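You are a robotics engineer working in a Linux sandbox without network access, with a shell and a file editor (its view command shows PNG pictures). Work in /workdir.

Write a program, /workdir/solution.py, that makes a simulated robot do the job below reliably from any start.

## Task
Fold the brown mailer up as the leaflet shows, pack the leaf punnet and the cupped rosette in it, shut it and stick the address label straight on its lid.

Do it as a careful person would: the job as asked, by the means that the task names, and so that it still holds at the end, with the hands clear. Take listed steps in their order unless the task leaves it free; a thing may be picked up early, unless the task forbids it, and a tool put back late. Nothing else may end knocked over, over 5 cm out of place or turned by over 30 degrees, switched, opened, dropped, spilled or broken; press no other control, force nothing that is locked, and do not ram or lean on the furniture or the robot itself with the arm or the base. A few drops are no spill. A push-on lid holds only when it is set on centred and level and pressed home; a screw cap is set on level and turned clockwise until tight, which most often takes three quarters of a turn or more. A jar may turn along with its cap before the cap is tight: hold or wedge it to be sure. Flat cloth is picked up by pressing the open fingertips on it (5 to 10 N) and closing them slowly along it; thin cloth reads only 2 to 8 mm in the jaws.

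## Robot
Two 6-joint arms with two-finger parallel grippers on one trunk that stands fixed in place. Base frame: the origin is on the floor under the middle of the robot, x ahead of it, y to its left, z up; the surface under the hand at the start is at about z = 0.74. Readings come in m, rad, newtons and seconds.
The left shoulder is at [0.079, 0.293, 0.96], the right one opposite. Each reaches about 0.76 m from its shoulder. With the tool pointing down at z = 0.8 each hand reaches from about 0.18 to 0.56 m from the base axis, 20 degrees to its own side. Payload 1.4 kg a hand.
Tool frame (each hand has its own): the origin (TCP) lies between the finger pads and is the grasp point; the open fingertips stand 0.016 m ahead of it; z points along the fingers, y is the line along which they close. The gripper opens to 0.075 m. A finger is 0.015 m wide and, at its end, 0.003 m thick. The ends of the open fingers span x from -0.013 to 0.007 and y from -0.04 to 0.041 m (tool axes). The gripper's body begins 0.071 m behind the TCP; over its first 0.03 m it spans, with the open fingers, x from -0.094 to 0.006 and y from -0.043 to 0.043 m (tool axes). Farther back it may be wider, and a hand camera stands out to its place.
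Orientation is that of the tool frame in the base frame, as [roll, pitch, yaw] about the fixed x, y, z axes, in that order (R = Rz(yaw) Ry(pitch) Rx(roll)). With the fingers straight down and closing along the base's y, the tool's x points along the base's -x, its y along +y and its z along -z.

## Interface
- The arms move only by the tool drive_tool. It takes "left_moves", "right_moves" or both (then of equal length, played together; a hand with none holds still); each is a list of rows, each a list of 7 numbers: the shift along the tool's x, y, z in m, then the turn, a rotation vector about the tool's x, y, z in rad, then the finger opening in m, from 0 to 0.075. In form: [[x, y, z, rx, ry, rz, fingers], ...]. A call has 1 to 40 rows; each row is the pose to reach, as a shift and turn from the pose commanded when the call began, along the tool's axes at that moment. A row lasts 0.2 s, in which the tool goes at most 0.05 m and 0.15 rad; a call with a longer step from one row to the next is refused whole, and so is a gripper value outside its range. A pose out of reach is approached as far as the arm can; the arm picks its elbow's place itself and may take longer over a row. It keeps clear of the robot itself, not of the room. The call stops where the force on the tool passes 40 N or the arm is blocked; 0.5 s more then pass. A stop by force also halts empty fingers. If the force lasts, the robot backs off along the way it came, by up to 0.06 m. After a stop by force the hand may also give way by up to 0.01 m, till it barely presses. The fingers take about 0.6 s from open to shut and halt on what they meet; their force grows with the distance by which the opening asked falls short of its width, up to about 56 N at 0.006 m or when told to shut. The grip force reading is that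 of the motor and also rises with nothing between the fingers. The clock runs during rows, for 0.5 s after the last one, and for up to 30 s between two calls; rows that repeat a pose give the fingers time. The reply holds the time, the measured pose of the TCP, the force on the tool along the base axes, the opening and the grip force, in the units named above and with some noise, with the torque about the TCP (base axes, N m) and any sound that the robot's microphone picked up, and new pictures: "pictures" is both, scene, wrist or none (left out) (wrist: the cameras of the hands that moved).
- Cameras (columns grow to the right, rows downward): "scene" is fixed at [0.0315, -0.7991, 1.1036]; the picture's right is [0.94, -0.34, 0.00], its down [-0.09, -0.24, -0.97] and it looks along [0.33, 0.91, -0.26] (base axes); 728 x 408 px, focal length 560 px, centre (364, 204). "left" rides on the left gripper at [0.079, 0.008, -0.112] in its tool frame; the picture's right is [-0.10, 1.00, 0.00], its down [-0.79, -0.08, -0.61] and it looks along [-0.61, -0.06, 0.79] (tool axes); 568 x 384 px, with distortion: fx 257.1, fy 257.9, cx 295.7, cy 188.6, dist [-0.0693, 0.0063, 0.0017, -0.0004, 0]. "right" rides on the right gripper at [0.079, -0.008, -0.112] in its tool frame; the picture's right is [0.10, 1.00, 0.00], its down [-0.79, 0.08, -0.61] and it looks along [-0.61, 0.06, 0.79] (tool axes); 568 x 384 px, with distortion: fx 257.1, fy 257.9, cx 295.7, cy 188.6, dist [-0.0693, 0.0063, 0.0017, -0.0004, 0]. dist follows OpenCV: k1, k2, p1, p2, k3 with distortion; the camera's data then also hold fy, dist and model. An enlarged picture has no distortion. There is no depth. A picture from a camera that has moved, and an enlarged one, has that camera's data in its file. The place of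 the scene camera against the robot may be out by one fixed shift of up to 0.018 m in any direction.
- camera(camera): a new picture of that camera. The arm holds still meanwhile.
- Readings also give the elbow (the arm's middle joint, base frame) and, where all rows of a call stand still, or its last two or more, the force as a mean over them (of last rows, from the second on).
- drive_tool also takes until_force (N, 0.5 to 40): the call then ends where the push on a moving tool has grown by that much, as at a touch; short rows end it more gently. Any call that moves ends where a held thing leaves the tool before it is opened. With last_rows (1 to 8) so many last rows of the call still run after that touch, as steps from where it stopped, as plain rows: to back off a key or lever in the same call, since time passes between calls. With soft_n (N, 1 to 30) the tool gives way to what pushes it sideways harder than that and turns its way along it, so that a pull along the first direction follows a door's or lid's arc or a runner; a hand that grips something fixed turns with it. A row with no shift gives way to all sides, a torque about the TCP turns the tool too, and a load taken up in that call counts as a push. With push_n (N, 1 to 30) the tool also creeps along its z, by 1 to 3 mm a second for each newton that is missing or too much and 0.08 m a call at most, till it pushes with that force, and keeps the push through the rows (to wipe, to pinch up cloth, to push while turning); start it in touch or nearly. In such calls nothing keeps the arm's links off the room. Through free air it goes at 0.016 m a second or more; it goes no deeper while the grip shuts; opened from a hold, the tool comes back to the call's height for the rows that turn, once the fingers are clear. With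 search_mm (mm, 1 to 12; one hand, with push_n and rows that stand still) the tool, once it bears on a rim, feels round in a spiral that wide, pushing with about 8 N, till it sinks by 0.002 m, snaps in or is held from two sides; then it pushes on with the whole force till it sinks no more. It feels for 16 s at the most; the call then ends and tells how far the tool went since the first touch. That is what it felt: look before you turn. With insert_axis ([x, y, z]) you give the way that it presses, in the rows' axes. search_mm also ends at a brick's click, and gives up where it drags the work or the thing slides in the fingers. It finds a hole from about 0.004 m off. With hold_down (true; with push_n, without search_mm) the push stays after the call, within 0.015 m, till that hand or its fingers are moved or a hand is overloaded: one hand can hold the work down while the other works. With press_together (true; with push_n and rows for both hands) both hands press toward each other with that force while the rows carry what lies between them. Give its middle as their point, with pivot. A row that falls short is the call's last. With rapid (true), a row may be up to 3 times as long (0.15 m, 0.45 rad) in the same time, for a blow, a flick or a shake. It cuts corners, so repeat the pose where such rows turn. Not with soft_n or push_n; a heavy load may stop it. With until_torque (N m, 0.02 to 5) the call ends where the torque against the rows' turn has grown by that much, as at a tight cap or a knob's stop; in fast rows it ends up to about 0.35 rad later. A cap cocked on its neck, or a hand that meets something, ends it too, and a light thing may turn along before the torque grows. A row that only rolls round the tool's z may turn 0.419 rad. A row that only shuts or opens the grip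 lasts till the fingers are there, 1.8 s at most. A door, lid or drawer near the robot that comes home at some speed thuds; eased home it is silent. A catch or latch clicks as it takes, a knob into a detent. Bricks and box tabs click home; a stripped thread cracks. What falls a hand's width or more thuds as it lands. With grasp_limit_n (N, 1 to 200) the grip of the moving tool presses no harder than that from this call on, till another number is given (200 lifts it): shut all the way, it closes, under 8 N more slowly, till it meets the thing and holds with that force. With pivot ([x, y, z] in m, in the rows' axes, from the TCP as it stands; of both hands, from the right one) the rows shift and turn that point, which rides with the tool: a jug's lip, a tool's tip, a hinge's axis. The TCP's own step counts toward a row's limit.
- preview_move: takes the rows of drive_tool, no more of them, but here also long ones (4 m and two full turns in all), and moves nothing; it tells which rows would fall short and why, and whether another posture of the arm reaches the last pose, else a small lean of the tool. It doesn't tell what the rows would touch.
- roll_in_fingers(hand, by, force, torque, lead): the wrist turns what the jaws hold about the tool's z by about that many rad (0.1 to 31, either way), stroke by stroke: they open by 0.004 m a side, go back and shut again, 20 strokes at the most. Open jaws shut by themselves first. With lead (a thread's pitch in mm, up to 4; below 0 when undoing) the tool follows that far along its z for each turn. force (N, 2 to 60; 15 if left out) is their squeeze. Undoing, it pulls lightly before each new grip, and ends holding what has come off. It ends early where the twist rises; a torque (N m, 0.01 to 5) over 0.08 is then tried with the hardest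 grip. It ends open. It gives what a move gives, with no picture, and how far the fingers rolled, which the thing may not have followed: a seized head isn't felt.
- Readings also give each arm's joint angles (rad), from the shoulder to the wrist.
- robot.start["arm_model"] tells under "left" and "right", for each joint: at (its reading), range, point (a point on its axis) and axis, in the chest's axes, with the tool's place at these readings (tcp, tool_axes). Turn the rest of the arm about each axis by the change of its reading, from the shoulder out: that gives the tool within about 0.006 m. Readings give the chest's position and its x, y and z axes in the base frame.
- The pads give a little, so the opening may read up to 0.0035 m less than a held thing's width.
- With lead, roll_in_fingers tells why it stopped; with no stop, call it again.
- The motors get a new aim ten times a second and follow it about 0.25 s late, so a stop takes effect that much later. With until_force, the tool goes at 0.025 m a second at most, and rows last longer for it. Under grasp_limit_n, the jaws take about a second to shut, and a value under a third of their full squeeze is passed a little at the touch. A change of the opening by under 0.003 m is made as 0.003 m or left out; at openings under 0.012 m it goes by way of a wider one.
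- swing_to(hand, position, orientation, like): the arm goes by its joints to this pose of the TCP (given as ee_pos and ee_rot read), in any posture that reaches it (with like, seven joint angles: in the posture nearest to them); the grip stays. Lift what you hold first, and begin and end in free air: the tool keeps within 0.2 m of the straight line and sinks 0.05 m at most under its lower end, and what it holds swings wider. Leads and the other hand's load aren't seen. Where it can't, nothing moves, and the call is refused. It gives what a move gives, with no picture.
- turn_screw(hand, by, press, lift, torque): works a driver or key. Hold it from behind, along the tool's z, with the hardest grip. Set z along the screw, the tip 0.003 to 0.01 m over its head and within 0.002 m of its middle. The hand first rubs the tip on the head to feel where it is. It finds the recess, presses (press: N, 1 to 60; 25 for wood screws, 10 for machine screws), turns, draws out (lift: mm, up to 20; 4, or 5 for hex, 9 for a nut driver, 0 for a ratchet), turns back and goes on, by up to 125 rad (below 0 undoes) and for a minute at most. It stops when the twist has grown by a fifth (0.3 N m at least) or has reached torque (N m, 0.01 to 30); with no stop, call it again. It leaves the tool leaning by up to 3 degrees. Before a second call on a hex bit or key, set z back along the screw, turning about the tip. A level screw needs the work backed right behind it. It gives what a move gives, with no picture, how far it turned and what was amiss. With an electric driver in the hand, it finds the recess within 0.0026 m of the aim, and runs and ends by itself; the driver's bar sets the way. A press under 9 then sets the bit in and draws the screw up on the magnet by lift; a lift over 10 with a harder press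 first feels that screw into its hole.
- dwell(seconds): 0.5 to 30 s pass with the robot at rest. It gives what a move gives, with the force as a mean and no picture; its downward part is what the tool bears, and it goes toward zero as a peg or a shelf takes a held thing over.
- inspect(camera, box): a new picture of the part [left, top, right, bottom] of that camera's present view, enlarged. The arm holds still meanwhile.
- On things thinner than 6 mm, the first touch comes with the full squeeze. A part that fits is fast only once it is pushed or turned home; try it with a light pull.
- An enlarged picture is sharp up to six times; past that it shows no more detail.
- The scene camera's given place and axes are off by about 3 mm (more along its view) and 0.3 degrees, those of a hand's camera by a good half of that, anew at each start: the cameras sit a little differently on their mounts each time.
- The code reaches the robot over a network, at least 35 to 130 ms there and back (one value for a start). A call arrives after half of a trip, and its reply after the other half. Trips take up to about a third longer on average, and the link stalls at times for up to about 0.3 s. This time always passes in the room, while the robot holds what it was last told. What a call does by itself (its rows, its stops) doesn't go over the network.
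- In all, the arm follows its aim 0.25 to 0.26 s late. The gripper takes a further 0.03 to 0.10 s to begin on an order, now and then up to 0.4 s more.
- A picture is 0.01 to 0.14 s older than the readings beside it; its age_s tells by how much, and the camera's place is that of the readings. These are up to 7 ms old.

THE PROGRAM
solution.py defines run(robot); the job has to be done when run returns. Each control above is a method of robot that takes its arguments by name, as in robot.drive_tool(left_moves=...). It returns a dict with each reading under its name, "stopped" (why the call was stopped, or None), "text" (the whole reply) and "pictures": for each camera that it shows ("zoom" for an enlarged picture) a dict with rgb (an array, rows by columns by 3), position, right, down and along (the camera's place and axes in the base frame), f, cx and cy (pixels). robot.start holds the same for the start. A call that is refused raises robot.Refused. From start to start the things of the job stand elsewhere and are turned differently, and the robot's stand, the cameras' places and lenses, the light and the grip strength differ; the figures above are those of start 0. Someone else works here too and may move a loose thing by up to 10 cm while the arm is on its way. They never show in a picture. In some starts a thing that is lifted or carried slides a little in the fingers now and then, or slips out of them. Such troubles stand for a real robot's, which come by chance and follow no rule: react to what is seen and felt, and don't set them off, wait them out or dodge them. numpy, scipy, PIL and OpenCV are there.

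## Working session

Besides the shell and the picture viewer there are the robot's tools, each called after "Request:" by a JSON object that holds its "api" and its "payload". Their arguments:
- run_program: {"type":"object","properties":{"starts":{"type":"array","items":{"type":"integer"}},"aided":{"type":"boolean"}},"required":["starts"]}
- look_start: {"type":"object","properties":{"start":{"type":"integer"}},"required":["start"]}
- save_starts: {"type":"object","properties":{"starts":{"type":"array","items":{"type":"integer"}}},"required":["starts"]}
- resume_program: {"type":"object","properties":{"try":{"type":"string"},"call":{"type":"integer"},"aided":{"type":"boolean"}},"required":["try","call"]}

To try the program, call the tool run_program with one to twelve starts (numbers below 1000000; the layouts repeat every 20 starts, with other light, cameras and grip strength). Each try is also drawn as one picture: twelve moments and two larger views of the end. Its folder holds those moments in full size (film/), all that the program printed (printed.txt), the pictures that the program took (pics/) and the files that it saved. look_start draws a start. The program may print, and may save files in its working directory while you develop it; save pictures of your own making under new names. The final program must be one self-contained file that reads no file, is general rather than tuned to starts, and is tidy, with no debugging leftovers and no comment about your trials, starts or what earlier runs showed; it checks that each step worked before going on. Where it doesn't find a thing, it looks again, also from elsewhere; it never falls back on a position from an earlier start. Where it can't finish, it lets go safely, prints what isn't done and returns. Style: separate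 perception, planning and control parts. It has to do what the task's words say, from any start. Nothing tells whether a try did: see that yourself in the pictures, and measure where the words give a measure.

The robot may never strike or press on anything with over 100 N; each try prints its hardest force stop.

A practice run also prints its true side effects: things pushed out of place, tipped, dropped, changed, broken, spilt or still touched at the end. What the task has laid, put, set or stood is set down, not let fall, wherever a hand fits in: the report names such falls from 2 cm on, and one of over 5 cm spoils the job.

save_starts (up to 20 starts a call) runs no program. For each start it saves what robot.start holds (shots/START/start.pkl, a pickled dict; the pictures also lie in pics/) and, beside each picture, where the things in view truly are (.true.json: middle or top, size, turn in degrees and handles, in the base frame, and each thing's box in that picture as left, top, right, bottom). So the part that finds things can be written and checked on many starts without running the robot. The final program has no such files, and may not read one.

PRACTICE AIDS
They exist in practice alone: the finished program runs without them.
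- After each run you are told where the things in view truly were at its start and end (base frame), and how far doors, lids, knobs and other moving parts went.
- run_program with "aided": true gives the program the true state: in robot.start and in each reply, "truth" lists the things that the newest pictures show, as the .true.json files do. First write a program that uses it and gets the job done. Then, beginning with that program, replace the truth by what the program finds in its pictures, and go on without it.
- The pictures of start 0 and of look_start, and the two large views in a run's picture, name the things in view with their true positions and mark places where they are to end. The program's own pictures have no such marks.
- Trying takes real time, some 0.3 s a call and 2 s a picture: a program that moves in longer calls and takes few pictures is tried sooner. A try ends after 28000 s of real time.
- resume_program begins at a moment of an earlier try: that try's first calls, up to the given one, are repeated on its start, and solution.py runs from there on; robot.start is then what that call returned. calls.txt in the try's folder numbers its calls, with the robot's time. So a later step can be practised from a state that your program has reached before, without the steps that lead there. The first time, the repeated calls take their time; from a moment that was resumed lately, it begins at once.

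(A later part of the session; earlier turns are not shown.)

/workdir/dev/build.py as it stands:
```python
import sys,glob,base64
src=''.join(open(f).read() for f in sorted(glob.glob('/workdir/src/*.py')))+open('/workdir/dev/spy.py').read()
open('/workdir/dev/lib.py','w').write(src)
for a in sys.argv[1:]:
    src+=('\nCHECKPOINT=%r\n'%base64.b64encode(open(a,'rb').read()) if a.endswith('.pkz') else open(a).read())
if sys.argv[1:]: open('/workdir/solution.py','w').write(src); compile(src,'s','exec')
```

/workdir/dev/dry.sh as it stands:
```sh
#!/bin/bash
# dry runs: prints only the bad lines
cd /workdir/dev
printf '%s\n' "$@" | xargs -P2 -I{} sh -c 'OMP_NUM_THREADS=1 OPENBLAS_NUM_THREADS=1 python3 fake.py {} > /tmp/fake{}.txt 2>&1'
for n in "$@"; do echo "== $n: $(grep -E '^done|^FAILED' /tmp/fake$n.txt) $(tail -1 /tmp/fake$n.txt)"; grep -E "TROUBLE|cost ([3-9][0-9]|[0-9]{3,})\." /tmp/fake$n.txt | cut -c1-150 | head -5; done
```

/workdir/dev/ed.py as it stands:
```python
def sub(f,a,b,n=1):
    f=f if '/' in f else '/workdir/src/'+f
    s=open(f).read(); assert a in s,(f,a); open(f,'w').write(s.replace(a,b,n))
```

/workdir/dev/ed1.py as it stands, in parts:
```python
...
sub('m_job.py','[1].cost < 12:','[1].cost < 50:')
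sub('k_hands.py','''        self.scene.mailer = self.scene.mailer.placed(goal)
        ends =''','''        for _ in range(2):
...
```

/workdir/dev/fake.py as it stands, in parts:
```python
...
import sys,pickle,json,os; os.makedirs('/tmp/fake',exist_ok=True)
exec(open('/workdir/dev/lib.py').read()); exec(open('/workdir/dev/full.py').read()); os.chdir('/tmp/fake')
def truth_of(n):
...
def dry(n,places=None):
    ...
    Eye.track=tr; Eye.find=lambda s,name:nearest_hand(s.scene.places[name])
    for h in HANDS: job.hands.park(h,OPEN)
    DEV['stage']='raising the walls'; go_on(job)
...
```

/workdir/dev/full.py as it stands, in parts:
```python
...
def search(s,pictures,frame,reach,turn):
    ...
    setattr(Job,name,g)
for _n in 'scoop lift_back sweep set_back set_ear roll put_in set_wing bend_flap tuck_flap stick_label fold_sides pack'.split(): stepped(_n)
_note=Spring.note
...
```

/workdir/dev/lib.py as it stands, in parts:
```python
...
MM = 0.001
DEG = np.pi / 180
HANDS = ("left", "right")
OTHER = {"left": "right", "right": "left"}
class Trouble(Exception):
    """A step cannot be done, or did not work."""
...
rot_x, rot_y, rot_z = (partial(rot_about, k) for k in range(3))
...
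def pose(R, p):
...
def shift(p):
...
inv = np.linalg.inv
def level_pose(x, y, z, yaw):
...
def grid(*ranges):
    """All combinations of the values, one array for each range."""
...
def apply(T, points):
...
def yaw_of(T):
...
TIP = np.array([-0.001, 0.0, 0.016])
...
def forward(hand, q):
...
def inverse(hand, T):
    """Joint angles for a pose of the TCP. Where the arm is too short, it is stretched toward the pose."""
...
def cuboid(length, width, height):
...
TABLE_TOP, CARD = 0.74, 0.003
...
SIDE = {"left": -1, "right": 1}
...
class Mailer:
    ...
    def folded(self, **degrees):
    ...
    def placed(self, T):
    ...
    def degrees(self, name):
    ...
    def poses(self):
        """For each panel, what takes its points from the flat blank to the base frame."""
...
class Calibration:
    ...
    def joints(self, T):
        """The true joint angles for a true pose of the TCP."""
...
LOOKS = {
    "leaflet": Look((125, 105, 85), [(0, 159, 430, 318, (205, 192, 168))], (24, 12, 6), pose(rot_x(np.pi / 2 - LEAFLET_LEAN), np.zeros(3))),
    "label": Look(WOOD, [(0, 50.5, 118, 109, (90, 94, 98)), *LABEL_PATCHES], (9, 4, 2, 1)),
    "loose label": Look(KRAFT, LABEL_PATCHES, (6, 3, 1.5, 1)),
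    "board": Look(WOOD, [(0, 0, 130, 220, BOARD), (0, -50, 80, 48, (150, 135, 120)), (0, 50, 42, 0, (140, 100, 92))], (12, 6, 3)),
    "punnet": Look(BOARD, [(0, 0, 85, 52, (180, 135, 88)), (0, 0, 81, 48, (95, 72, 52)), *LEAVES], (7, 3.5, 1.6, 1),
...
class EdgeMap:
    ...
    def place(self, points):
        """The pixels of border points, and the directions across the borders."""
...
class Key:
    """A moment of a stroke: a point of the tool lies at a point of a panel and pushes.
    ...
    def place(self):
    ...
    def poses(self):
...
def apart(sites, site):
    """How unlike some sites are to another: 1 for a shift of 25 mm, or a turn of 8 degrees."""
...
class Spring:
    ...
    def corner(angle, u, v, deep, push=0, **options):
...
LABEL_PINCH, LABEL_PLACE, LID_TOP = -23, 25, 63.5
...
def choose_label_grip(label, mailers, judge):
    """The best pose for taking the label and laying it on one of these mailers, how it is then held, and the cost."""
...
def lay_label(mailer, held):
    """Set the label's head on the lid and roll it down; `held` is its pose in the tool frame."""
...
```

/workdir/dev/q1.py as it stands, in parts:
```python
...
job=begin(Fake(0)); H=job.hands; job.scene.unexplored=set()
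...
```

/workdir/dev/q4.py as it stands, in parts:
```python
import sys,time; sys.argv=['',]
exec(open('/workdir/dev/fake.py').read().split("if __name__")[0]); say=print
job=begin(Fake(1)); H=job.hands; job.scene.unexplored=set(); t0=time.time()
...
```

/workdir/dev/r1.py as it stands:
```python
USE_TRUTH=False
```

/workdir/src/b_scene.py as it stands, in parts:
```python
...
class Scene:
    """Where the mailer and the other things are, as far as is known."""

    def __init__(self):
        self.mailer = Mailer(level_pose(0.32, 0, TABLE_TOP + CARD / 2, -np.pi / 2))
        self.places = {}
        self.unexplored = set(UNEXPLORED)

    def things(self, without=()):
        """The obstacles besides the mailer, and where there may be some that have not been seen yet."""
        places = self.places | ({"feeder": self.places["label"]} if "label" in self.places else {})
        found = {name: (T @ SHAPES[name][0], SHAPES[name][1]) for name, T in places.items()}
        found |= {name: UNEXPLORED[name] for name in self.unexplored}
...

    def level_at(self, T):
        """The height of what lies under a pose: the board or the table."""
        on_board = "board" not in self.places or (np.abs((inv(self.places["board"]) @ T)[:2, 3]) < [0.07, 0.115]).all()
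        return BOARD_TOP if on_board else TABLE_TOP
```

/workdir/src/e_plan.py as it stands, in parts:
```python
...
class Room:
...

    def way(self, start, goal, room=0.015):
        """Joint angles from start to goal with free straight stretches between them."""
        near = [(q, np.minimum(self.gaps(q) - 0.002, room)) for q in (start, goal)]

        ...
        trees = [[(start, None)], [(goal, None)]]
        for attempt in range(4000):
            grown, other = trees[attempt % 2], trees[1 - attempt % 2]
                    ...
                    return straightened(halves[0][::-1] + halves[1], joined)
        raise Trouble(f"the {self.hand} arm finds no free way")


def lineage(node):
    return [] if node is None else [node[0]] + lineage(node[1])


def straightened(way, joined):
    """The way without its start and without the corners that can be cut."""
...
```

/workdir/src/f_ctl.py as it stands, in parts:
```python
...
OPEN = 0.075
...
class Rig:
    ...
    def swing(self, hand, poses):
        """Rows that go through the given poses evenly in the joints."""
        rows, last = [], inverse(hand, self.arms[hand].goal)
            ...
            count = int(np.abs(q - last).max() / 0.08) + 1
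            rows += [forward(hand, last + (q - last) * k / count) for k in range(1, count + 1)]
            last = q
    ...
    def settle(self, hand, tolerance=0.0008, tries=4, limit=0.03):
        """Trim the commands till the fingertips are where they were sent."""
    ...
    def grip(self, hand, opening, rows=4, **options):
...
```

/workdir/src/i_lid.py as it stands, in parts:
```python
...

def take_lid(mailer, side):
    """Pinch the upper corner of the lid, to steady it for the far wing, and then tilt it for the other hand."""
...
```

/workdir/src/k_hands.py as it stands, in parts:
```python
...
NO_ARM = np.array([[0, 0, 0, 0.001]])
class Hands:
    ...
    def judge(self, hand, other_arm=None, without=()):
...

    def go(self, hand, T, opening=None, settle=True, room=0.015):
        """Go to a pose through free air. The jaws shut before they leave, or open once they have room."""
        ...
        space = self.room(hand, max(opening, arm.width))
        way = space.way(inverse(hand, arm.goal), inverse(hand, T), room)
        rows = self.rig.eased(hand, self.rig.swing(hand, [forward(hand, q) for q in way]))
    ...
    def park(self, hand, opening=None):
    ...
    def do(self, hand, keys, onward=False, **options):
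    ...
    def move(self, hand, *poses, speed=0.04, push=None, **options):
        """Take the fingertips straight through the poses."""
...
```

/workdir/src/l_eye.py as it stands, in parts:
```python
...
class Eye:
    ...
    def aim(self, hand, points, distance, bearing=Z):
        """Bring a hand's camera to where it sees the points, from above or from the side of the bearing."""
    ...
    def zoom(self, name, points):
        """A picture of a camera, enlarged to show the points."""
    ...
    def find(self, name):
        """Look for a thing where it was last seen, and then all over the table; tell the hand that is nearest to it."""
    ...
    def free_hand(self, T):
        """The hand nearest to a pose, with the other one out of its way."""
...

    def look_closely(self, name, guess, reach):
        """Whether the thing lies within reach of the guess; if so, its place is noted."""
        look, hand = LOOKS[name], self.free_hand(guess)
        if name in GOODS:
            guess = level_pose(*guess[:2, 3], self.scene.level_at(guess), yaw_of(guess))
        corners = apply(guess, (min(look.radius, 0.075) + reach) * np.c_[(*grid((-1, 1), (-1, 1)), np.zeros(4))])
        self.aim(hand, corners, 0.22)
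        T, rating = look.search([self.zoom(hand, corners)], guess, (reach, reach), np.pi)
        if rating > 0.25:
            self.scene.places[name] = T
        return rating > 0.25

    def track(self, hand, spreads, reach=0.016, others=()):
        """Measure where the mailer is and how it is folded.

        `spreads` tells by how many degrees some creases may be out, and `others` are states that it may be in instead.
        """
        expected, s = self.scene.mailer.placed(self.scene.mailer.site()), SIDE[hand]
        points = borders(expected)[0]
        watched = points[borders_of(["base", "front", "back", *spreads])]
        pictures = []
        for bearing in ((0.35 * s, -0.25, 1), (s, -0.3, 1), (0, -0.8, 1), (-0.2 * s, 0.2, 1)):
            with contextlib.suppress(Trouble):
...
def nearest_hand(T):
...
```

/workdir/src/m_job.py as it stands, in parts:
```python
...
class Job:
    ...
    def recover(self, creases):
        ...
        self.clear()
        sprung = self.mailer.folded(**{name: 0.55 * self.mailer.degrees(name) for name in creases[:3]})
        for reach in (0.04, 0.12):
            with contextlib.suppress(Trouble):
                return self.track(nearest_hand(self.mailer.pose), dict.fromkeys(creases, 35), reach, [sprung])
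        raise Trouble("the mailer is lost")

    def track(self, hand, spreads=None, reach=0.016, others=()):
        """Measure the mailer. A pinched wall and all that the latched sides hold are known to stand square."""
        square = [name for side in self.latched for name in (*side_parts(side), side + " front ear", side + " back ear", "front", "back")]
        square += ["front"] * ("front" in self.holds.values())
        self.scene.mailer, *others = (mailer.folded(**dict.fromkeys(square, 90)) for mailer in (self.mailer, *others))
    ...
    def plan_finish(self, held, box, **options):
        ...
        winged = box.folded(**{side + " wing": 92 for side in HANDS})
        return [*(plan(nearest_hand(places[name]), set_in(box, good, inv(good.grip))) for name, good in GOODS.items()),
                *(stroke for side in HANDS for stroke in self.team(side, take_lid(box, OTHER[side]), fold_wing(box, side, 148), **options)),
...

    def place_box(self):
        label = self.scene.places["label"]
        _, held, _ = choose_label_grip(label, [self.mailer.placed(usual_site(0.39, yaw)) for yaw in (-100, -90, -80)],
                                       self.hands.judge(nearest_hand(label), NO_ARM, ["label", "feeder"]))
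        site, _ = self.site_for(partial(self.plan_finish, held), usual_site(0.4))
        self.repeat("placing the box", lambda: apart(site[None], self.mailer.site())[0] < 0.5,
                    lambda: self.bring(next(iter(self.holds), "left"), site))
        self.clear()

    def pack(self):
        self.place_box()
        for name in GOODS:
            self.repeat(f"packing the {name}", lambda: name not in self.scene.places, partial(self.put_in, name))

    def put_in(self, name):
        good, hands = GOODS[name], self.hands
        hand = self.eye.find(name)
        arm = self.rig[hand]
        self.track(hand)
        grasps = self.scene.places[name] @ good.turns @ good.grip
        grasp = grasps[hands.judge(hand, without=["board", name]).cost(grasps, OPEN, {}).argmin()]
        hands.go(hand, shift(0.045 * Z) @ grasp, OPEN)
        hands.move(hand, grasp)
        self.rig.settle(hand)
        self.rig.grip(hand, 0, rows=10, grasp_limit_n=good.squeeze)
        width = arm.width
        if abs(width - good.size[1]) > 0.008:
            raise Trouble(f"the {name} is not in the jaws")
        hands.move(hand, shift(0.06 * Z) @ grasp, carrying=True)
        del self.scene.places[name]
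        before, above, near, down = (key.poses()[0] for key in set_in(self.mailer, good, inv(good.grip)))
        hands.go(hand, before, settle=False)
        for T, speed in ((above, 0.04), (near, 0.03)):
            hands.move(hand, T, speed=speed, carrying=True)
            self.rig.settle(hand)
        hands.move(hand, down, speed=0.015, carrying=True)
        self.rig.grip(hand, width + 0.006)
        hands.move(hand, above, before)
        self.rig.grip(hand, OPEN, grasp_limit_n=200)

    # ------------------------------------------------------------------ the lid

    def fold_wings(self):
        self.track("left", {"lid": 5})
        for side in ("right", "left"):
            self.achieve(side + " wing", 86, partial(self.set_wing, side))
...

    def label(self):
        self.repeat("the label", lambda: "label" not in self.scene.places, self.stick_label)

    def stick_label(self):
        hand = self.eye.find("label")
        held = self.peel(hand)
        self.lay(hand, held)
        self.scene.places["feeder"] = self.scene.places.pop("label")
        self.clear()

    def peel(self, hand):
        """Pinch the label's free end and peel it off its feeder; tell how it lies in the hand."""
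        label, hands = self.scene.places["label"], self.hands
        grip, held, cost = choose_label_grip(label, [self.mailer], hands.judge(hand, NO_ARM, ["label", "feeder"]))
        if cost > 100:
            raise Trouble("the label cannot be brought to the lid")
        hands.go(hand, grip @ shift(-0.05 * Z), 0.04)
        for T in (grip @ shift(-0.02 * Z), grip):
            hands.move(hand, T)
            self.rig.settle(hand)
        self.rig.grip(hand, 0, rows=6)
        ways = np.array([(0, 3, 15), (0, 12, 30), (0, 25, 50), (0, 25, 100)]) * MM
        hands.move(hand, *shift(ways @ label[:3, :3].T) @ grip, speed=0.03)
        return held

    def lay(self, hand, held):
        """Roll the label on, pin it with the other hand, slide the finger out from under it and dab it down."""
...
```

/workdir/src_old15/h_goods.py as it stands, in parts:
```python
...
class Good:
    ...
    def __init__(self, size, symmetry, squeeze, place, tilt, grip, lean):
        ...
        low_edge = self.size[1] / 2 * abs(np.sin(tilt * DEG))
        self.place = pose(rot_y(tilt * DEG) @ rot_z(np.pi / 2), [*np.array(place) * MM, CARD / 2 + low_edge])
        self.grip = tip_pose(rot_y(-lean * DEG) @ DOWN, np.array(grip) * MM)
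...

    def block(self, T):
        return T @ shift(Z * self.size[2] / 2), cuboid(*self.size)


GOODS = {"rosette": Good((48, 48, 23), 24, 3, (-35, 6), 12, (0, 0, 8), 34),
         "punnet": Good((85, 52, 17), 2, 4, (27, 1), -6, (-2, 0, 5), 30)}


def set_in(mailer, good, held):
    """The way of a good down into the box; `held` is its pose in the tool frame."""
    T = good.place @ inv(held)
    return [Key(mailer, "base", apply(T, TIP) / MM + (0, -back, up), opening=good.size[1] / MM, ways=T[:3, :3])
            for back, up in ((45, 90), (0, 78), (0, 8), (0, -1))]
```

View /workdir/runs/105_start6/film.png

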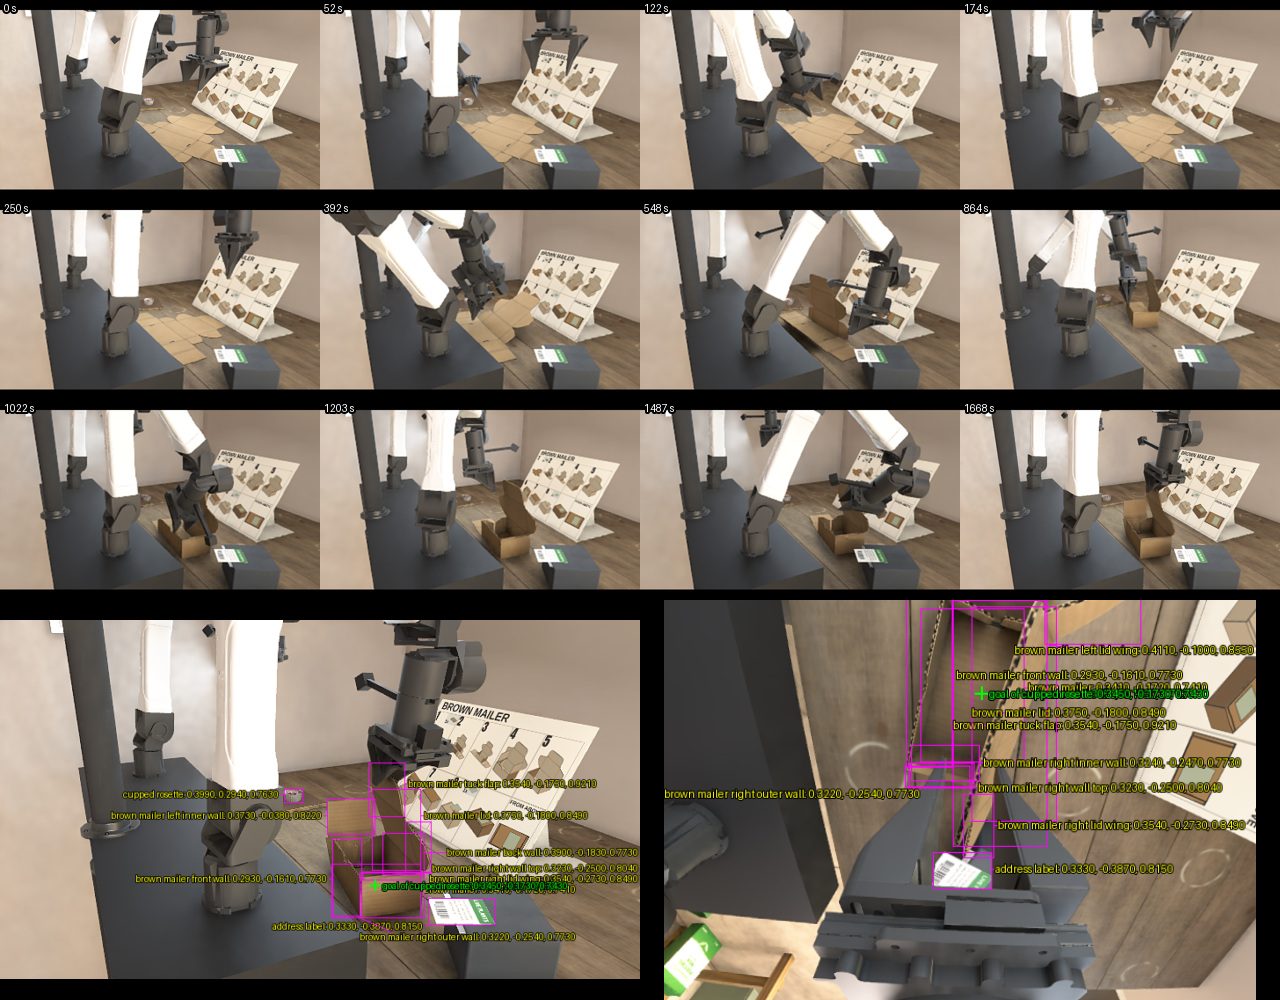

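```bash
cd /workdir/dev; python3 - <<'E'
from ed import sub
# 1 free moves
sub('e_plan.py','''    def way(self, start, goal, room=0.015):
        """Joint angles from start to goal with free straight stretches between them."""
        near''','''    def way(self, start, goal):
        """Joint angles from start to goal with free straight stretches between them, roomy ones if there are any."""
        way = self._search(start, goal, 0.024, 700) or self._search(start, goal, 0.014, 4000)
        if not way:
            raise Trouble(f"the {self.hand} arm finds no free way")
        return way

    def _search(self, start, goal, room, attempts):
        near''')
sub('e_plan.py','range(4000)','range(attempts)')
sub('e_plan.py','''        raise Trouble(f"the {self.hand} arm finds no free way")


def lineage''','''        return []


def lineage''')
sub('k_hands.py','settle=True, room=0.015):','settle=True):')
sub('k_hands.py','inverse(hand, T), room)','inverse(hand, T))')
sub('f_ctl.py','''        """Rows that go through the given poses evenly in the joints."""''','''        """Rows that go through the given poses evenly in the joints, with a halt at each corner."""''')
sub('f_ctl.py','''            rows += [forward(hand, last + (q - last) * k / count) for k in range(1, count + 1)]''','''            rows += rows[-1:] + [forward(hand, last + (q - last) * k / count) for k in range(1, count + 1)]''')
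# goods
sub('h_goods.py','''        self.place = pose(rot_y(tilt * DEG) @ rot_z(np.pi / 2), [*np.array(place) * MM, CARD / 2 + low_edge])''','''        self.place = pose(rot_y(tilt * DEG) @ rot_z(np.pi / 2), [place * MM, 0, CARD / 2 + low_edge])''')
sub('h_goods.py','''    def block(self, T):
        return T @ shift(Z * self.size[2] / 2), cuboid(*self.size)
''','''    def grasps(self, T):
        return T @ self.turns @ self.grip
''')
sub('h_goods.py','(-35, 6), 12','-36, 12')
sub('h_goods.py','(27, 1), -6','27, -10')
sub('h_goods.py','''def set_in(mailer, good, held):
    """The way of a good down into the box; `held` is its pose in the tool frame."""
    T = good.place @ inv(held)
    return [Key(mailer, "base", apply(T, TIP) / MM + (0, -back, up), opening=good.size[1] / MM, ways=T[:3, :3])
            for back, up in ((45, 90), (0, 78), (0, 8), (0, -1))]
''','''def set_in(mailer, good, packed=()):
    """The way of a good down into the box, to the right of those at the `packed` poses, and back out of the flap's way."""
    u = max([good.place[0, 3], *(min(T[0, 3] + 0.06, 0.04) for T in packed)])
    T = shift((u - good.place[0, 3]) * X) @ good.place @ good.grip
    return [Key(mailer, "base", apply(T, TIP) / MM + (0, v, w), opening=good.size[1] / MM, ways=T[:3, :3])
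            for v, w in ((-45, 90), (0, 78), (0, 8), (7, 5), (7, -1))]
''')
# lid
sub('i_lid.py','''def take_lid(mailer, side):''','''def push_lid_back(mailer, side):
    """Push the open lid back by its inner face, so that it does not overhang the box."""
    start = mailer.degrees("lid")

    def key(angle, v, w, push=0, **options):
        return Key(mailer.folded(lid=angle), "lid", (35 * SIDE[side], v, w), (0, 0, -push), **options)

    return [key(start, 200, 35), key(start, 192, 6), key(-12, 192, 2, 2.5, rows=8), key(-12, 192, 2, 2.5, rows=2, wait=4),
            key(0, 192, 8, rows=4), key(0, 200, 35)]


def take_lid(mailer, side):''')
# scene
sub('b_scene.py','''        places = self.places | ({"feeder": self.places["label"]} if "label" in self.places else {})
''','''        places = ({"feeder": self.places["label"]} if "label" in self.places else {}) | self.places
''')
sub('b_scene.py','''        """The height of what lies under a pose: the board or the table."""
''','''        """The height of what lies under a pose: the mailer's floor, the board or the table."""
        if self.in_box(T):
            return TABLE_TOP + CARD
''')
sub('b_scene.py','''    def level_at(self, T):''','''    def in_box(self, T):
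        return (np.abs((inv(self.mailer.pose) @ T)[:2, 3]) < [0.06, 0.035]).all()

    def level_at(self, T):''')
sub('b_scene.py','''        self.places = {}
''','''        self.places, self.packed = {}, {}
''')
sub('b_scene.py','''    """Where the mailer and the other things are, as far as is known."""''','''    """Where the mailer and the other things are, as far as is known; what is packed has its pose in the mailer's frame."""''')
# eye
s=open('/workdir/src/l_eye.py').read()
a=s.index('    def look_closely'); b=s.index('    def track')
s=s[:a]+'''    def look_closely(self, name, guess, reach):
        """Whether the thing lies within reach of the guess; if so, its place is noted."""
        if name in GOODS:
            guess = level_pose(*guess[:2, 3], self.scene.level_at(guess), yaw_of(guess))
        T = self.examine(self.free_hand(guess), name, guess, reach, [Z])
        if T is not None:
            self.scene.places[name] = T
        return T is not None

    def examine(self, hand, name, guess, reach, bearings=(None,), turn=np.pi):
        """The pose of a thing near the guess, as seen from one of the bearings, or from where the hand is; or None."""
        look = LOOKS[name]
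        corners = apply(guess, (min(look.radius, 0.075) + reach) * np.c_[(*grid((-1, 1), (-1, 1)), np.zeros(4))])
        for bearing in bearings:
            if bearing is not None:
                self.aim(hand, corners, 0.22, bearing)
            T, rating = look.search([self.zoom(hand, corners)], guess, (reach, reach), turn)
            if rating > 0.2:
                return T
        return None

'''+s[b:]
open('/workdir/src/l_eye.py','w').write(s)
s=open('/workdir/src/m_job.py').read()
a=s.index('    def place_box'); b=s.index('    # ------------------------------------------------------------------ the lid')
s=s[:a]+'''    def place_box(self):
        label = self.scene.places["label"]
        _, held, _ = choose_label_grip(label, [self.mailer.placed(usual_site(0.39, yaw)) for yaw in (-100, -90, -80)],
                                       self.hands.judge(nearest_hand(label), NO_ARM, ["label", "feeder"]))
        self.repeat("standing the lid upright", lambda: self.mailer.degrees("lid") < 4, self.straighten_lid, ["lid"])
        site, _ = self.site_for(partial(self.plan_finish, held), usual_site(0.4))
        self.repeat("placing the box", lambda: apart(site[None], self.mailer.site())[0] < 0.5,
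                    lambda: self.bring(next(iter(self.holds), "left"), site))
        self.clear()

    def straighten_lid(self):
        hand = OTHER[next(iter(self.holds), "left")]
        self.hold_for(hand, lid_works)
        self.hands.do(hand, push_lid_back(self.mailer, hand))
        self.track(hand, {"lid": 8})

    def pack(self):
        self.place_box()
        for name in GOODS:
            self.repeat(f"packing the {name}", lambda: name in self.scene.packed, partial(self.put_in, name), tries=5)

    def put_in(self, name):
        """Find a good, and set it into the box unless it is there."""
        places = self.scene.places
        hand = self.eye.find(name)
        if not self.scene.in_box(places[name]):
            self.track(hand)
            grasp = self.pick(hand, name)
            try:
                self.set_down(hand, name)
            except Trouble:
                self.put_back(hand, name, grasp)
                raise
            self.track(hand, reach=0.024)
            self.eye.find(name)
        if self.scene.in_box(places[name]):
            self.scene.packed[name] = inv(self.mailer.pose) @ places.pop(name)

    def has(self, hand, name):
        return abs(self.rig[hand].width - GOODS[name].size[1]) < 0.008

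    def pick(self, hand, name):
        """Take a good gently and lift it, after a last look from just above it; tell the pose of the grasp."""
        good, hands, places = GOODS[name], self.hands, self.scene.places
        grasps = good.grasps(places[name])
        grasp = grasps[hands.judge(hand, without=["board", name]).cost(grasps, OPEN, {}).argmin()]
        hands.go(hand, shift(0.045 * Z) @ grasp, OPEN)
        seen = self.eye.examine(hand, name, places[name], 0.012)
        if seen is None:
            raise Trouble(f"the {name} is no longer there")
        places[name] = seen
        grasp = max(good.grasps(seen), key=lambda T: np.trace(T.T @ grasp))
        for height, opening in ((0.025, OPEN), (0, OPEN)):
            hands.move(hand, shift(height * Z) @ grasp)
            self.rig.settle(hand)
        self.rig.grip(hand, 0, rows=10, grasp_limit_n=good.squeeze)
        if not self.has(hand, name):
            raise Trouble(f"the {name} is not in the jaws")
        hands.move(hand, shift(0.06 * Z) @ grasp, carrying=True)
        return grasp

    def set_down(self, hand, name):
        hands, packed = self.hands, self.scene.packed.values()
        before, above, near, behind, down = (key.poses()[0] for key in set_in(self.mailer, GOODS[name], packed))
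        hands.go(hand, before, settle=False)
        for T, speed in ((above, 0.04), (near, 0.03)):
            if not self.has(hand, name):
                raise Trouble(f"the {name} has slipped")
            hands.move(hand, T, speed=speed, carrying=True)
            self.rig.settle(hand)
        self.scene.places[name] = down @ inv(GOODS[name].grip)
        hands.move(hand, behind, down, speed=0.015, carrying=True)
        self.leave(hand, above, before)

    def put_back(self, hand, name, grasp):
        if self.has(hand, name) and self.rig[hand].opening == 0:
            self.hands.go(hand, shift(0.045 * Z) @ grasp)
            self.hands.move(hand, grasp, speed=0.03)
            self.scene.places[name] = grasp @ inv(GOODS[name].grip)
            self.leave(hand, shift(0.06 * Z) @ grasp)

    def leave(self, hand, *way):
        """Loosen the jaws round a good, take them away and open them."""
        self.rig.grip(hand, self.rig[hand].width + 0.006)
        self.hands.move(hand, *way)
        self.rig.grip(hand, OPEN, grasp_limit_n=200)

'''+s[b:]
s=s.replace('for height, opening in ((0.025, OPEN), (0, OPEN)):','for height in (0.025, 0):')
s=s.replace('set_in(box, good, inv(good.grip))','set_in(box, good)')
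a=s.index('    def label(self)'); b=s.index('    def peel(self')
s=s[:a]+'''    def label(self):
        self.repeat("the label", lambda: "label" not in self.scene.places, self.stick_label)
        self.track("right", {"lid": 6}, 0.024)
        self.shut()

    def stick_label(self):
        hand = self.eye.find("label")
        held = self.peel(hand)
        self.hands.go(hand, self.hands.plan(hand, lay_label(self.mailer, held)).rows[0][0])
        self.track(OTHER[hand], reach=0.024)
        tool, bearings = self.rig[hand].tool(), [(-0.2, SIDE[hand] * y, 1) for y in (0.3, 0, 0.7)]
        seen = self.eye.examine(OTHER[hand], "loose label", tool @ held, 0.012, bearings, 25 * DEG)
        if seen is None:
            raise Trouble("the label is not in the jaws")
        self.hands.park(OTHER[hand])
        self.scene.places["feeder"] = self.scene.places.pop("label")
        self.lay(hand, inv(tool) @ seen)
        self.check_label(OTHER[hand])

    def check_label(self, hand):
        wanted = self.mailer.pose @ shift(np.array([LABEL_PLACE, 0, LID_TOP]) * MM)
        seen = self.eye.examine(hand, "loose label", wanted, 0.025, [Z, (-0.4, 0, 1)], 30 * DEG)
        if seen is None or abs(yaw_of(inv(wanted) @ seen)) > 8 * DEG:
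            print("The label does not seem to lie straight on the lid.")

'''+s[b:]
open('/workdir/src/m_job.py','w').write(s)
sub('i_lid.py','''def take_lid(mailer, side):''','''def lid_works(mailer, side):
    return [push_lid_back(mailer, side)]


def take_lid(mailer, side):''')
sub('/workdir/dev/full.py',"put_in set_wing","put_in straighten_lid set_wing")
sub('/workdir/dev/fake.py',"    for h in HANDS: job.hands.park(h,OPEN)","    Eye.examine=lambda s,hand,name,guess,reach,bearings=(None,),turn=0:(bearings[0] is None or s.aim(hand,apply(guess,.05*np.eye(3)[:2]),.22,bearings[0]),guess)[1]\n    if os.environ.get('L'): Job.fold_sides=lambda s,f=Job.fold_sides:(f(s),setattr(s.scene,'mailer',s.mailer.folded(lid=13)))\n    for h in HANDS: job.hands.park(h,OPEN)")
E
python3 build.py; cat /tmp/dry.txt; grep -n "def clear" -A8 ../src/m_job.py | head -12
```

```text
61:    def clear(self):
62-        """Let go with both hands and park them, as far as that can be done."""
63-        for hand in sorted(HANDS, key=self.holds.__contains__):
64-            if self.rig[hand].tip()[2] < 0.99 or hand in self.holds:
65-                self.release(hand)
66-        for hand in HANDS * 2:
67-            with contextlib.suppress(Trouble):
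68-                self.hands.park(hand)
69-
```

```bash
cd /workdir/dev; python3 - <<'E'
from ed import sub
sub('m_job.py','''        sprung = self.mailer.folded(**{name: 0.55 * self.mailer.degrees(name) for name in creases[:3]})
        for reach in (0.04, 0.12):
            with contextlib.suppress(Trouble):
                return self.track(nearest_hand(self.mailer.pose), dict.fromkeys(creases, 35), reach, [sprung])
        raise Trouble("the mailer is lost")
''','''        sprung = self.mailer.folded(**{name: 0.55 * self.mailer.degrees(name) for name in creases[:3]})
        self.seek(nearest_hand(self.mailer.pose), dict.fromkeys(creases, 35), [sprung])

    def seek(self, hand, spreads=None, others=()):
        """Measure the mailer, which may have been moved."""
        for reach in (0.04, 0.12):
            with contextlib.suppress(Trouble):
                return self.track(hand, spreads, reach, others)
        raise Trouble("the mailer is lost")
''')
sub('m_job.py','''        self.track("right", {"lid": 6}, 0.024)
        self.shut()
''','''        self.seek("right", {"lid": 6})
        self.shut()
        wanted = self.mailer.pose @ shift(np.array([LABEL_PLACE, 0, LID_TOP]) * MM)
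        seen = self.eye.examine(self.eye.free_hand(wanted), "loose label", wanted, 0.025, [Z, (-0.4, 0, 1)], 30 * DEG)
        if seen is None or abs(yaw_of(inv(wanted) @ seen)) > 8 * DEG:
            raise Trouble("the label does not lie straight on the lid")
        self.clear()
''')
sub('m_job.py','self.track(OTHER[hand], reach=0.024)\n        tool','self.seek(OTHER[hand])\n        tool')
s=open('/workdir/src/m_job.py').read()
a=s.index('        self.check_label(OTHER'); b=s.index('    def peel(self')
s=s[:a]+'        self.clear()\n\n'+s[b:]
open('/workdir/src/m_job.py','w').write(s)
sub('m_job.py','''        self.track("left", {"lid": 5})
        for side in ("right", "left"):''','''        self.seek("left", {"lid": 5})
        for side in ("right", "left"):''')
E
python3 build.py; pkill -f fake.py; L=1 timeout 560 ./dry.sh 3 6; grep -A3 straighten /tmp/fake[36].txt; tail -n 30 /tmp/fake3.txt | cut -c1-150
```

```text
== 3: done sticking the label on #345 end real 151 t=1117
== 6: done sticking the label on #341 end real 146 t=1075
/tmp/fake3.txt:#182 straighten_lid  t=572
/tmp/fake3.txt-  #182 right stroke on lid cost 1.2 
/tmp/fake3.txt-  site (378 -40 -100) 76.5
/tmp/fake3.txt-  #187 bring left (378 -40 -100)
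--
/tmp/fake6.txt:#176 straighten_lid  t=545
/tmp/fake6.txt-  #176 right stroke on lid cost 1.4 
/tmp/fake6.txt-  site (365 -60 -100) 76.1
/tmp/fake6.txt-  #181 bring left (365 -60 -100)
  #179 right stroke on base cost 1.0 
#182 pack  t=572
#182 straighten_lid  t=572
  #182 right stroke on lid cost 1.2 
  site (378 -40 -100) 76.5
  #187 bring left (378 -40 -100)
#201 put_in rosette t=629
#215 put_in punnet t=673
#230 set_wing right t=721
  #230 left stroke on lid cost 8.8 
  #235 right stroke on right wing cost 1.9 
  spring right wing top 148 rest 93.0 share 0.670
#244 set_wing left t=775
  #248 right stroke on lid cost 6.1 
  #253 left stroke on left wing cost 1.9 
  spring left wing top 148 rest 93.0 share 0.670
#263 bend_flap  t=844
  #266 left stroke on lid cost 0.1 
  #274 left stroke on lid cost 11.7 
#282 tuck_flap  t=909
  #283 right stroke on back cost 0.4 
  #287 left stroke on tuck cost 4.0 
  #298 right stroke on lid cost 2.9 
  #302 right stroke on lid cost 2.9 
#311 stick_label  t=991
  #320 right stroke on base cost 1.2 
  #324 left stroke on base cost 0.3 
  #329 left stroke on base cost 1.0 
done sticking the label on
#345 end real 151 t=1117
```

```bash
cd /workdir/dev; python3 build.py full.py r1.py; wc -l ../solution.py
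```

```text
3124 ../solution.py
```

Request:
{"api": "run_program", "payload": {"starts": [0,1,2,4,5,6,7,9,10,11,12,13], "aided": true}}

```text
start 0: the program ran to its end; ended at 1325 s after 456 calls; force stops 0; side effects: none; picture: runs/109_start0/film.png
truly, at the start (base frame, m): brown mailer middle [0.26, -0.028, 0.741], turned -127.0 degrees; leaf punnet middle [0.474, 0.295, 0.76], turned 32.0 degrees; brown mailer inside top [0.263, -0.03, 0.743], turned -127.0 degrees; cupped rosette middle [0.421, 0.38, 0.763], turned 32.0 degrees; address label middle [0.339, -0.344, 0.815], turned -90.0 degrees; brown mailer back wall middle [0.324, -0.077, 0.741], turned to -0.0 degrees (shut 90.0, open 0.0); brown mailer right back ear middle [0.262, -0.156, 0.741], turned to 0.0 degrees (shut 90.0, open 0.0); brown mailer left inner wall middle [0.371, 0.119, 0.741], turned to -0.0 degrees (shut 90.0, open 0.0); brown mailer lid middle [0.387, -0.124, 0.741], turned to -0.0 degrees (shut 90.0, open 0.0); brown mailer right lid wing middle [0.329, -0.2, 0.741], turned to 0.0 degrees (shut 90.0, open 0.0); brown mailer left wall top middle [0.35, 0.092, 0.741], turned to -0.0 degrees (shut 90.0, open 0.0); brown mailer right outer wall middle [0.19, -0.12, 0.741], turned to -0.0 degrees (shut 90.0, open 0.0); brown mailer left outer wall middle [0.329, 0.064, 0.741], turned to -0.0 degrees (shut 90.0, open 0.0); brown mailer left front ear middle [0.258, 0.101, 0.741], turned to -0.0 degrees (shut 90.0, open 0.0); brown mailer tuck flap middle [0.447, -0.17, 0.741], turned to -0.0 degrees (shut 90.0, open 0.0); brown mailer left back ear middle [0.384, 0.005, 0.741], turned to 0.0 degrees (shut 90.0, open 0.0)
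truly, at the end (base frame, m): brown mailer middle [0.368, 0.001, 0.741], turned -74.0 degrees; leaf punnet middle [0.474, 0.295, 0.76], turned 32.0 degrees; brown mailer inside top [0.372, 0.002, 0.743], turned -74.0 degrees; cupped rosette middle [0.439, 0.355, 0.763], turned 32.0 degrees; address label middle [0.339, -0.344, 0.815], turned -90.0 degrees; brown mailer tuck flap middle [0.416, 0.014, 0.927], turned to 0.0 degrees (shut 90.0, open 0.0); brown mailer lid middle [0.415, 0.014, 0.852], turned to -0.4 degrees (shut 90.0, open 0.0); brown mailer left wall top middle [0.347, 0.078, 0.805], turned to 81.1 degrees (shut 90.0, open 0.0); brown mailer left lid wing middle [0.389, 0.106, 0.852], turned to 1.3 degrees (shut 90.0, open 0.0); brown mailer front wall middle [0.321, -0.012, 0.773], turned to 90.4 degrees (shut 90.0, open 0.0); brown mailer right wall top middle [0.39, -0.076, 0.804], turned to 93.8 degrees (shut 90.0, open 0.0); brown mailer right lid wing middle [0.441, -0.077, 0.852], turned to 0.3 degrees (shut 90.0, open 0.0); brown mailer left front ear middle [0.32, 0.071, 0.771], turned to 89.4 degrees (shut 90.0, open 0.0); brown mailer left inner wall middle [0.348, 0.075, 0.775], turned to 98.2 degrees (shut 90.0, open 0.0); brown mailer left outer wall middle [0.346, 0.081, 0.773], turned to 89.6 degrees (shut 90.0, open 0.0); brown mailer back wall middle [0.415, 0.014, 0.773], turned to 90.2 degrees (shut 90.0, open 0.0)
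truly, parts that move: brown mailer back wall turns from 90 (shut) to 0 (open) degrees: -0 at the start, -0 to 147.3 on the way, 90.2 at the end; brown mailer right back ear turns from 90 (shut) to 0 (open) degrees: 0 at the start, -26.1 to 157.3 on the way, 89.4 at the end; brown mailer left inner wall turns from 90 (shut) to 0 (open) degrees: -0 at the start, -0 to 110.4 on the way, 98.2 at the end; brown mailer lid turns from 90 (shut) to 0 (open) degrees: -0 at the start, -0.5 to 11.6 on the way, -0.4 at the end; brown mailer right lid wing turns from 90 (shut) to 0 (open) degrees: 0 at the start, 0 to 0.3 on the way, 0.3 at the end; brown mailer left wall top turns from 90 (shut) to 0 (open) degrees: -0 at the start, -0 to 94.6 on the way, 81.1 at the end; brown mailer right outer wall turns from 90 (shut) to 0 (open) degrees: -0 at the start, -0 to 90.5 on the way, 89.6 at the end; brown mailer left outer wall turns from 90 (shut) to 0 (open) degrees: -0 at the start, -0 to 90.6 on the way, 89.6 at the end
packing the rosette: the rosette is no longer there; looking again
packing the rosette: the rosette is no longer there; looking again
packing the rosette: the rosette is no longer there; looking again
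packing the rosette: the rosette is no longer there; looking again
packing the rosette: the rosette is no longer there; looking again
FAILED in packing Trouble('packing the rosette did not work')

start 1: the program ran to its end; ended at 1232 s after 391 calls; force stops 3, the hardest at 43 N; side effects: none; picture: runs/109_start1/film.png
truly, at the start (base frame, m): brown mailer middle [0.282, -0.097, 0.741], turned -84.0 degrees; leaf punnet middle [0.357, 0.23, 0.76], turned -59.0 degrees; brown mailer inside top [0.286, -0.096, 0.743], turned -84.0 degrees; cupped rosette middle [0.442, 0.282, 0.763], turned -59.0 degrees; address label middle [0.419, -0.427, 0.815], turned -106.0 degrees; brown mailer right back ear middle [0.371, -0.189, 0.741], turned to 0.0 degrees (shut 90.0, open 0.0); brown mailer right outer wall middle [0.294, -0.211, 0.741], turned to -0.0 degrees (shut 90.0, open 0.0); brown mailer left inner wall middle [0.264, 0.086, 0.741], turned to -0.0 degrees (shut 90.0, open 0.0); brown mailer right wall top middle [0.298, -0.246, 0.741], turned to -0.0 degrees (shut 90.0, open 0.0); brown mailer left wall top middle [0.267, 0.052, 0.741], turned to -0.0 degrees (shut 90.0, open 0.0); brown mailer back wall middle [0.363, -0.088, 0.741], turned to -0.0 degrees (shut 90.0, open 0.0); brown mailer right inner wall middle [0.301, -0.28, 0.741], turned to -0.0 degrees (shut 90.0, open 0.0); brown mailer right lid wing middle [0.45, -0.175, 0.741], turned to 0.0 degrees (shut 90.0, open 0.0); brown mailer left outer wall middle [0.271, 0.018, 0.741], turned to -0.0 degrees (shut 90.0, open 0.0); brown mailer left back ear middle [0.351, 0.012, 0.741], turned to 0.0 degrees (shut 90.0, open 0.0); brown mailer right front ear middle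 [0.214, -0.206, 0.741], turned to -0.0 degrees (shut 90.0, open 0.0)
truly, at the end (base frame, m): brown mailer middle [0.445, -0.041, 0.741], turned -110.0 degrees; leaf punnet middle [0.356, 0.231, 0.76], turned -59.0 degrees; brown mailer inside top [0.449, -0.043, 0.743], turned -110.0 degrees; cupped rosette middle [0.442, 0.282, 0.763], turned -59.0 degrees; address label middle [0.419, -0.427, 0.815], turned -106.0 degrees; brown mailer tuck flap middle [0.52, -0.068, 0.925], turned to 0.0 degrees (shut 90.0, open 0.0); brown mailer lid middle [0.507, -0.063, 0.851], turned to -2.8 degrees (shut 90.0, open 0.0); brown mailer front wall middle [0.38, -0.018, 0.765], turned to 49.2 degrees (shut 90.0, open 0.0); brown mailer left lid wing middle [0.539, 0.026, 0.85], turned to 0.0 degrees (shut 90.0, open 0.0); brown mailer right front ear middle [0.369, -0.098, 0.778], turned to 90.9 degrees (shut 90.0, open 0.0); brown mailer right lid wing middle [0.475, -0.152, 0.85], turned to 2.2 degrees (shut 90.0, open 0.0); brown mailer left front ear middle [0.415, 0.077, 0.764], turned to 0.5 degrees (shut 90.0, open 0.0); brown mailer right inner wall middle [0.402, -0.164, 0.803], turned to 76.3 degrees (shut 90.0, open 0.0); brown mailer back wall middle [0.496, -0.059, 0.773], turned to 82.5 degrees (shut 90.0, open 0.0); brown mailer right back ear middle [0.449, -0.126, 0.774], turned to 91.9 degrees (shut 90.0, open 0.0); brown mailer right outer wall middle [0.408, -0.146, 0.756], turned to 28.2 degrees (shut 90.0, open 0.0)
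truly, parts that move: brown mailer right back ear turns from 90 (shut) to 0 (open) degrees: 0 at the start, -27.8 to 162.4 on the way, 91.9 at the end; brown mailer right outer wall turns from 90 (shut) to 0 (open) degrees: -0 at the start, -0 to 91.1 on the way, 28.2 at the end; brown mailer left inner wall turns from 90 (shut) to 0 (open) degrees: -0 at the start, -0 to 0.3 on the way, 0.2 at the end; brown mailer right wall top turns from 90 (shut) to 0 (open) degrees: -0 at the start, -17.8 to 97 on the way, 12.5 at the end; brown mailer left wall top turns from 90 (shut) to 0 (open) degrees: -0 at the start, -0.3 to -0 on the way, -0 at the end; brown mailer back wall turns from 90 (shut) to 0 (open) degrees: -0 at the start, -0 to 148.2 on the way, 82.5 at the end; brown mailer right inner wall turns from 90 (shut) to 0 (open) degrees: -0 at the start, -0 to 131.3 on the way, 76.3 at the end; brown mailer right lid wing turns from 90 (shut) to 0 (open) degrees: 0 at the start, -1.2 to 18 on the way, 2.2 at the end
the right back ear fold: the front wall is not between the fingers; looking again
the right back ear fold: a move was stopped: stopped in row 5 (left hand): the force on the tool passed its limit at 40 N (the readings are from after the stop); the commanded pose is now the measured one; looking again
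the right wall: a move was stopped: stopped in row 5 (left hand): the force on the tool passed its limit at 40 N (the readings are from after the stop); the commanded pose is now the measured one; looking again
the right wall: the wall is not flat between the jaws; looking again
the right wall: a move was stopped: stopped in row 8 (right hand): the force on the tool passed its limit at 43 N (the readings are from after the stop); the commanded pose is now the measured one; looking again
the right wall: the wall is not flat between the jaws; looking again
FAILED in folding the sides Trouble('the right wall did not work')

start 2: the program ran to its end; ended at 1193 s after 344 calls; force stops 1, the hardest at 42 N; side effects: none; picture: runs/109_start2/film.png
truly, at the start (base frame, m): brown mailer middle [0.344, 0.043, 0.741], turned -61.0 degrees; leaf punnet middle [0.445, 0.315, 0.76], turned 88.0 degrees; brown mailer inside top [0.347, 0.045, 0.743], turned -61.0 degrees; cupped rosette middle [0.345, 0.32, 0.763], turned 88.0 degrees; address label middle [0.473, -0.264, 0.815], turned -121.0 degrees; brown mailer front wall middle [0.273, 0.005, 0.741], turned to 0.0 degrees (shut 90.0, open 0.0); brown mailer left inner wall middle [0.255, 0.204, 0.741], turned to -0.0 degrees (shut 90.0, open 0.0); brown mailer left back ear middle [0.364, 0.17, 0.741], turned to 0.0 degrees (shut 90.0, open 0.0); brown mailer right front ear middle [0.323, -0.084, 0.741], turned to -0.0 degrees (shut 90.0, open 0.0); brown mailer left wall top middle [0.272, 0.174, 0.741], turned to -0.0 degrees (shut 90.0, open 0.0); brown mailer left outer wall middle [0.288, 0.144, 0.741], turned to -0.0 degrees (shut 90.0, open 0.0); small brown potting board middle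 [0.395, 0.317, 0.746], turned 88.0 degrees; brown mailer left lid wing middle [0.437, 0.203, 0.741], turned to 0.0 degrees (shut 90.0, open 0.0); brown mailer left front ear middle [0.226, 0.094, 0.741], turned to -0.0 degrees (shut 90.0, open 0.0); brown mailer right outer wall middle [0.399, -0.058, 0.741], turned to -0.0 degrees (shut 90.0, open 0.0); brown mailer right wall top middle [0.416, -0.088, 0.741], turned to -0.0 degrees (shut 90.0, open 0.0)
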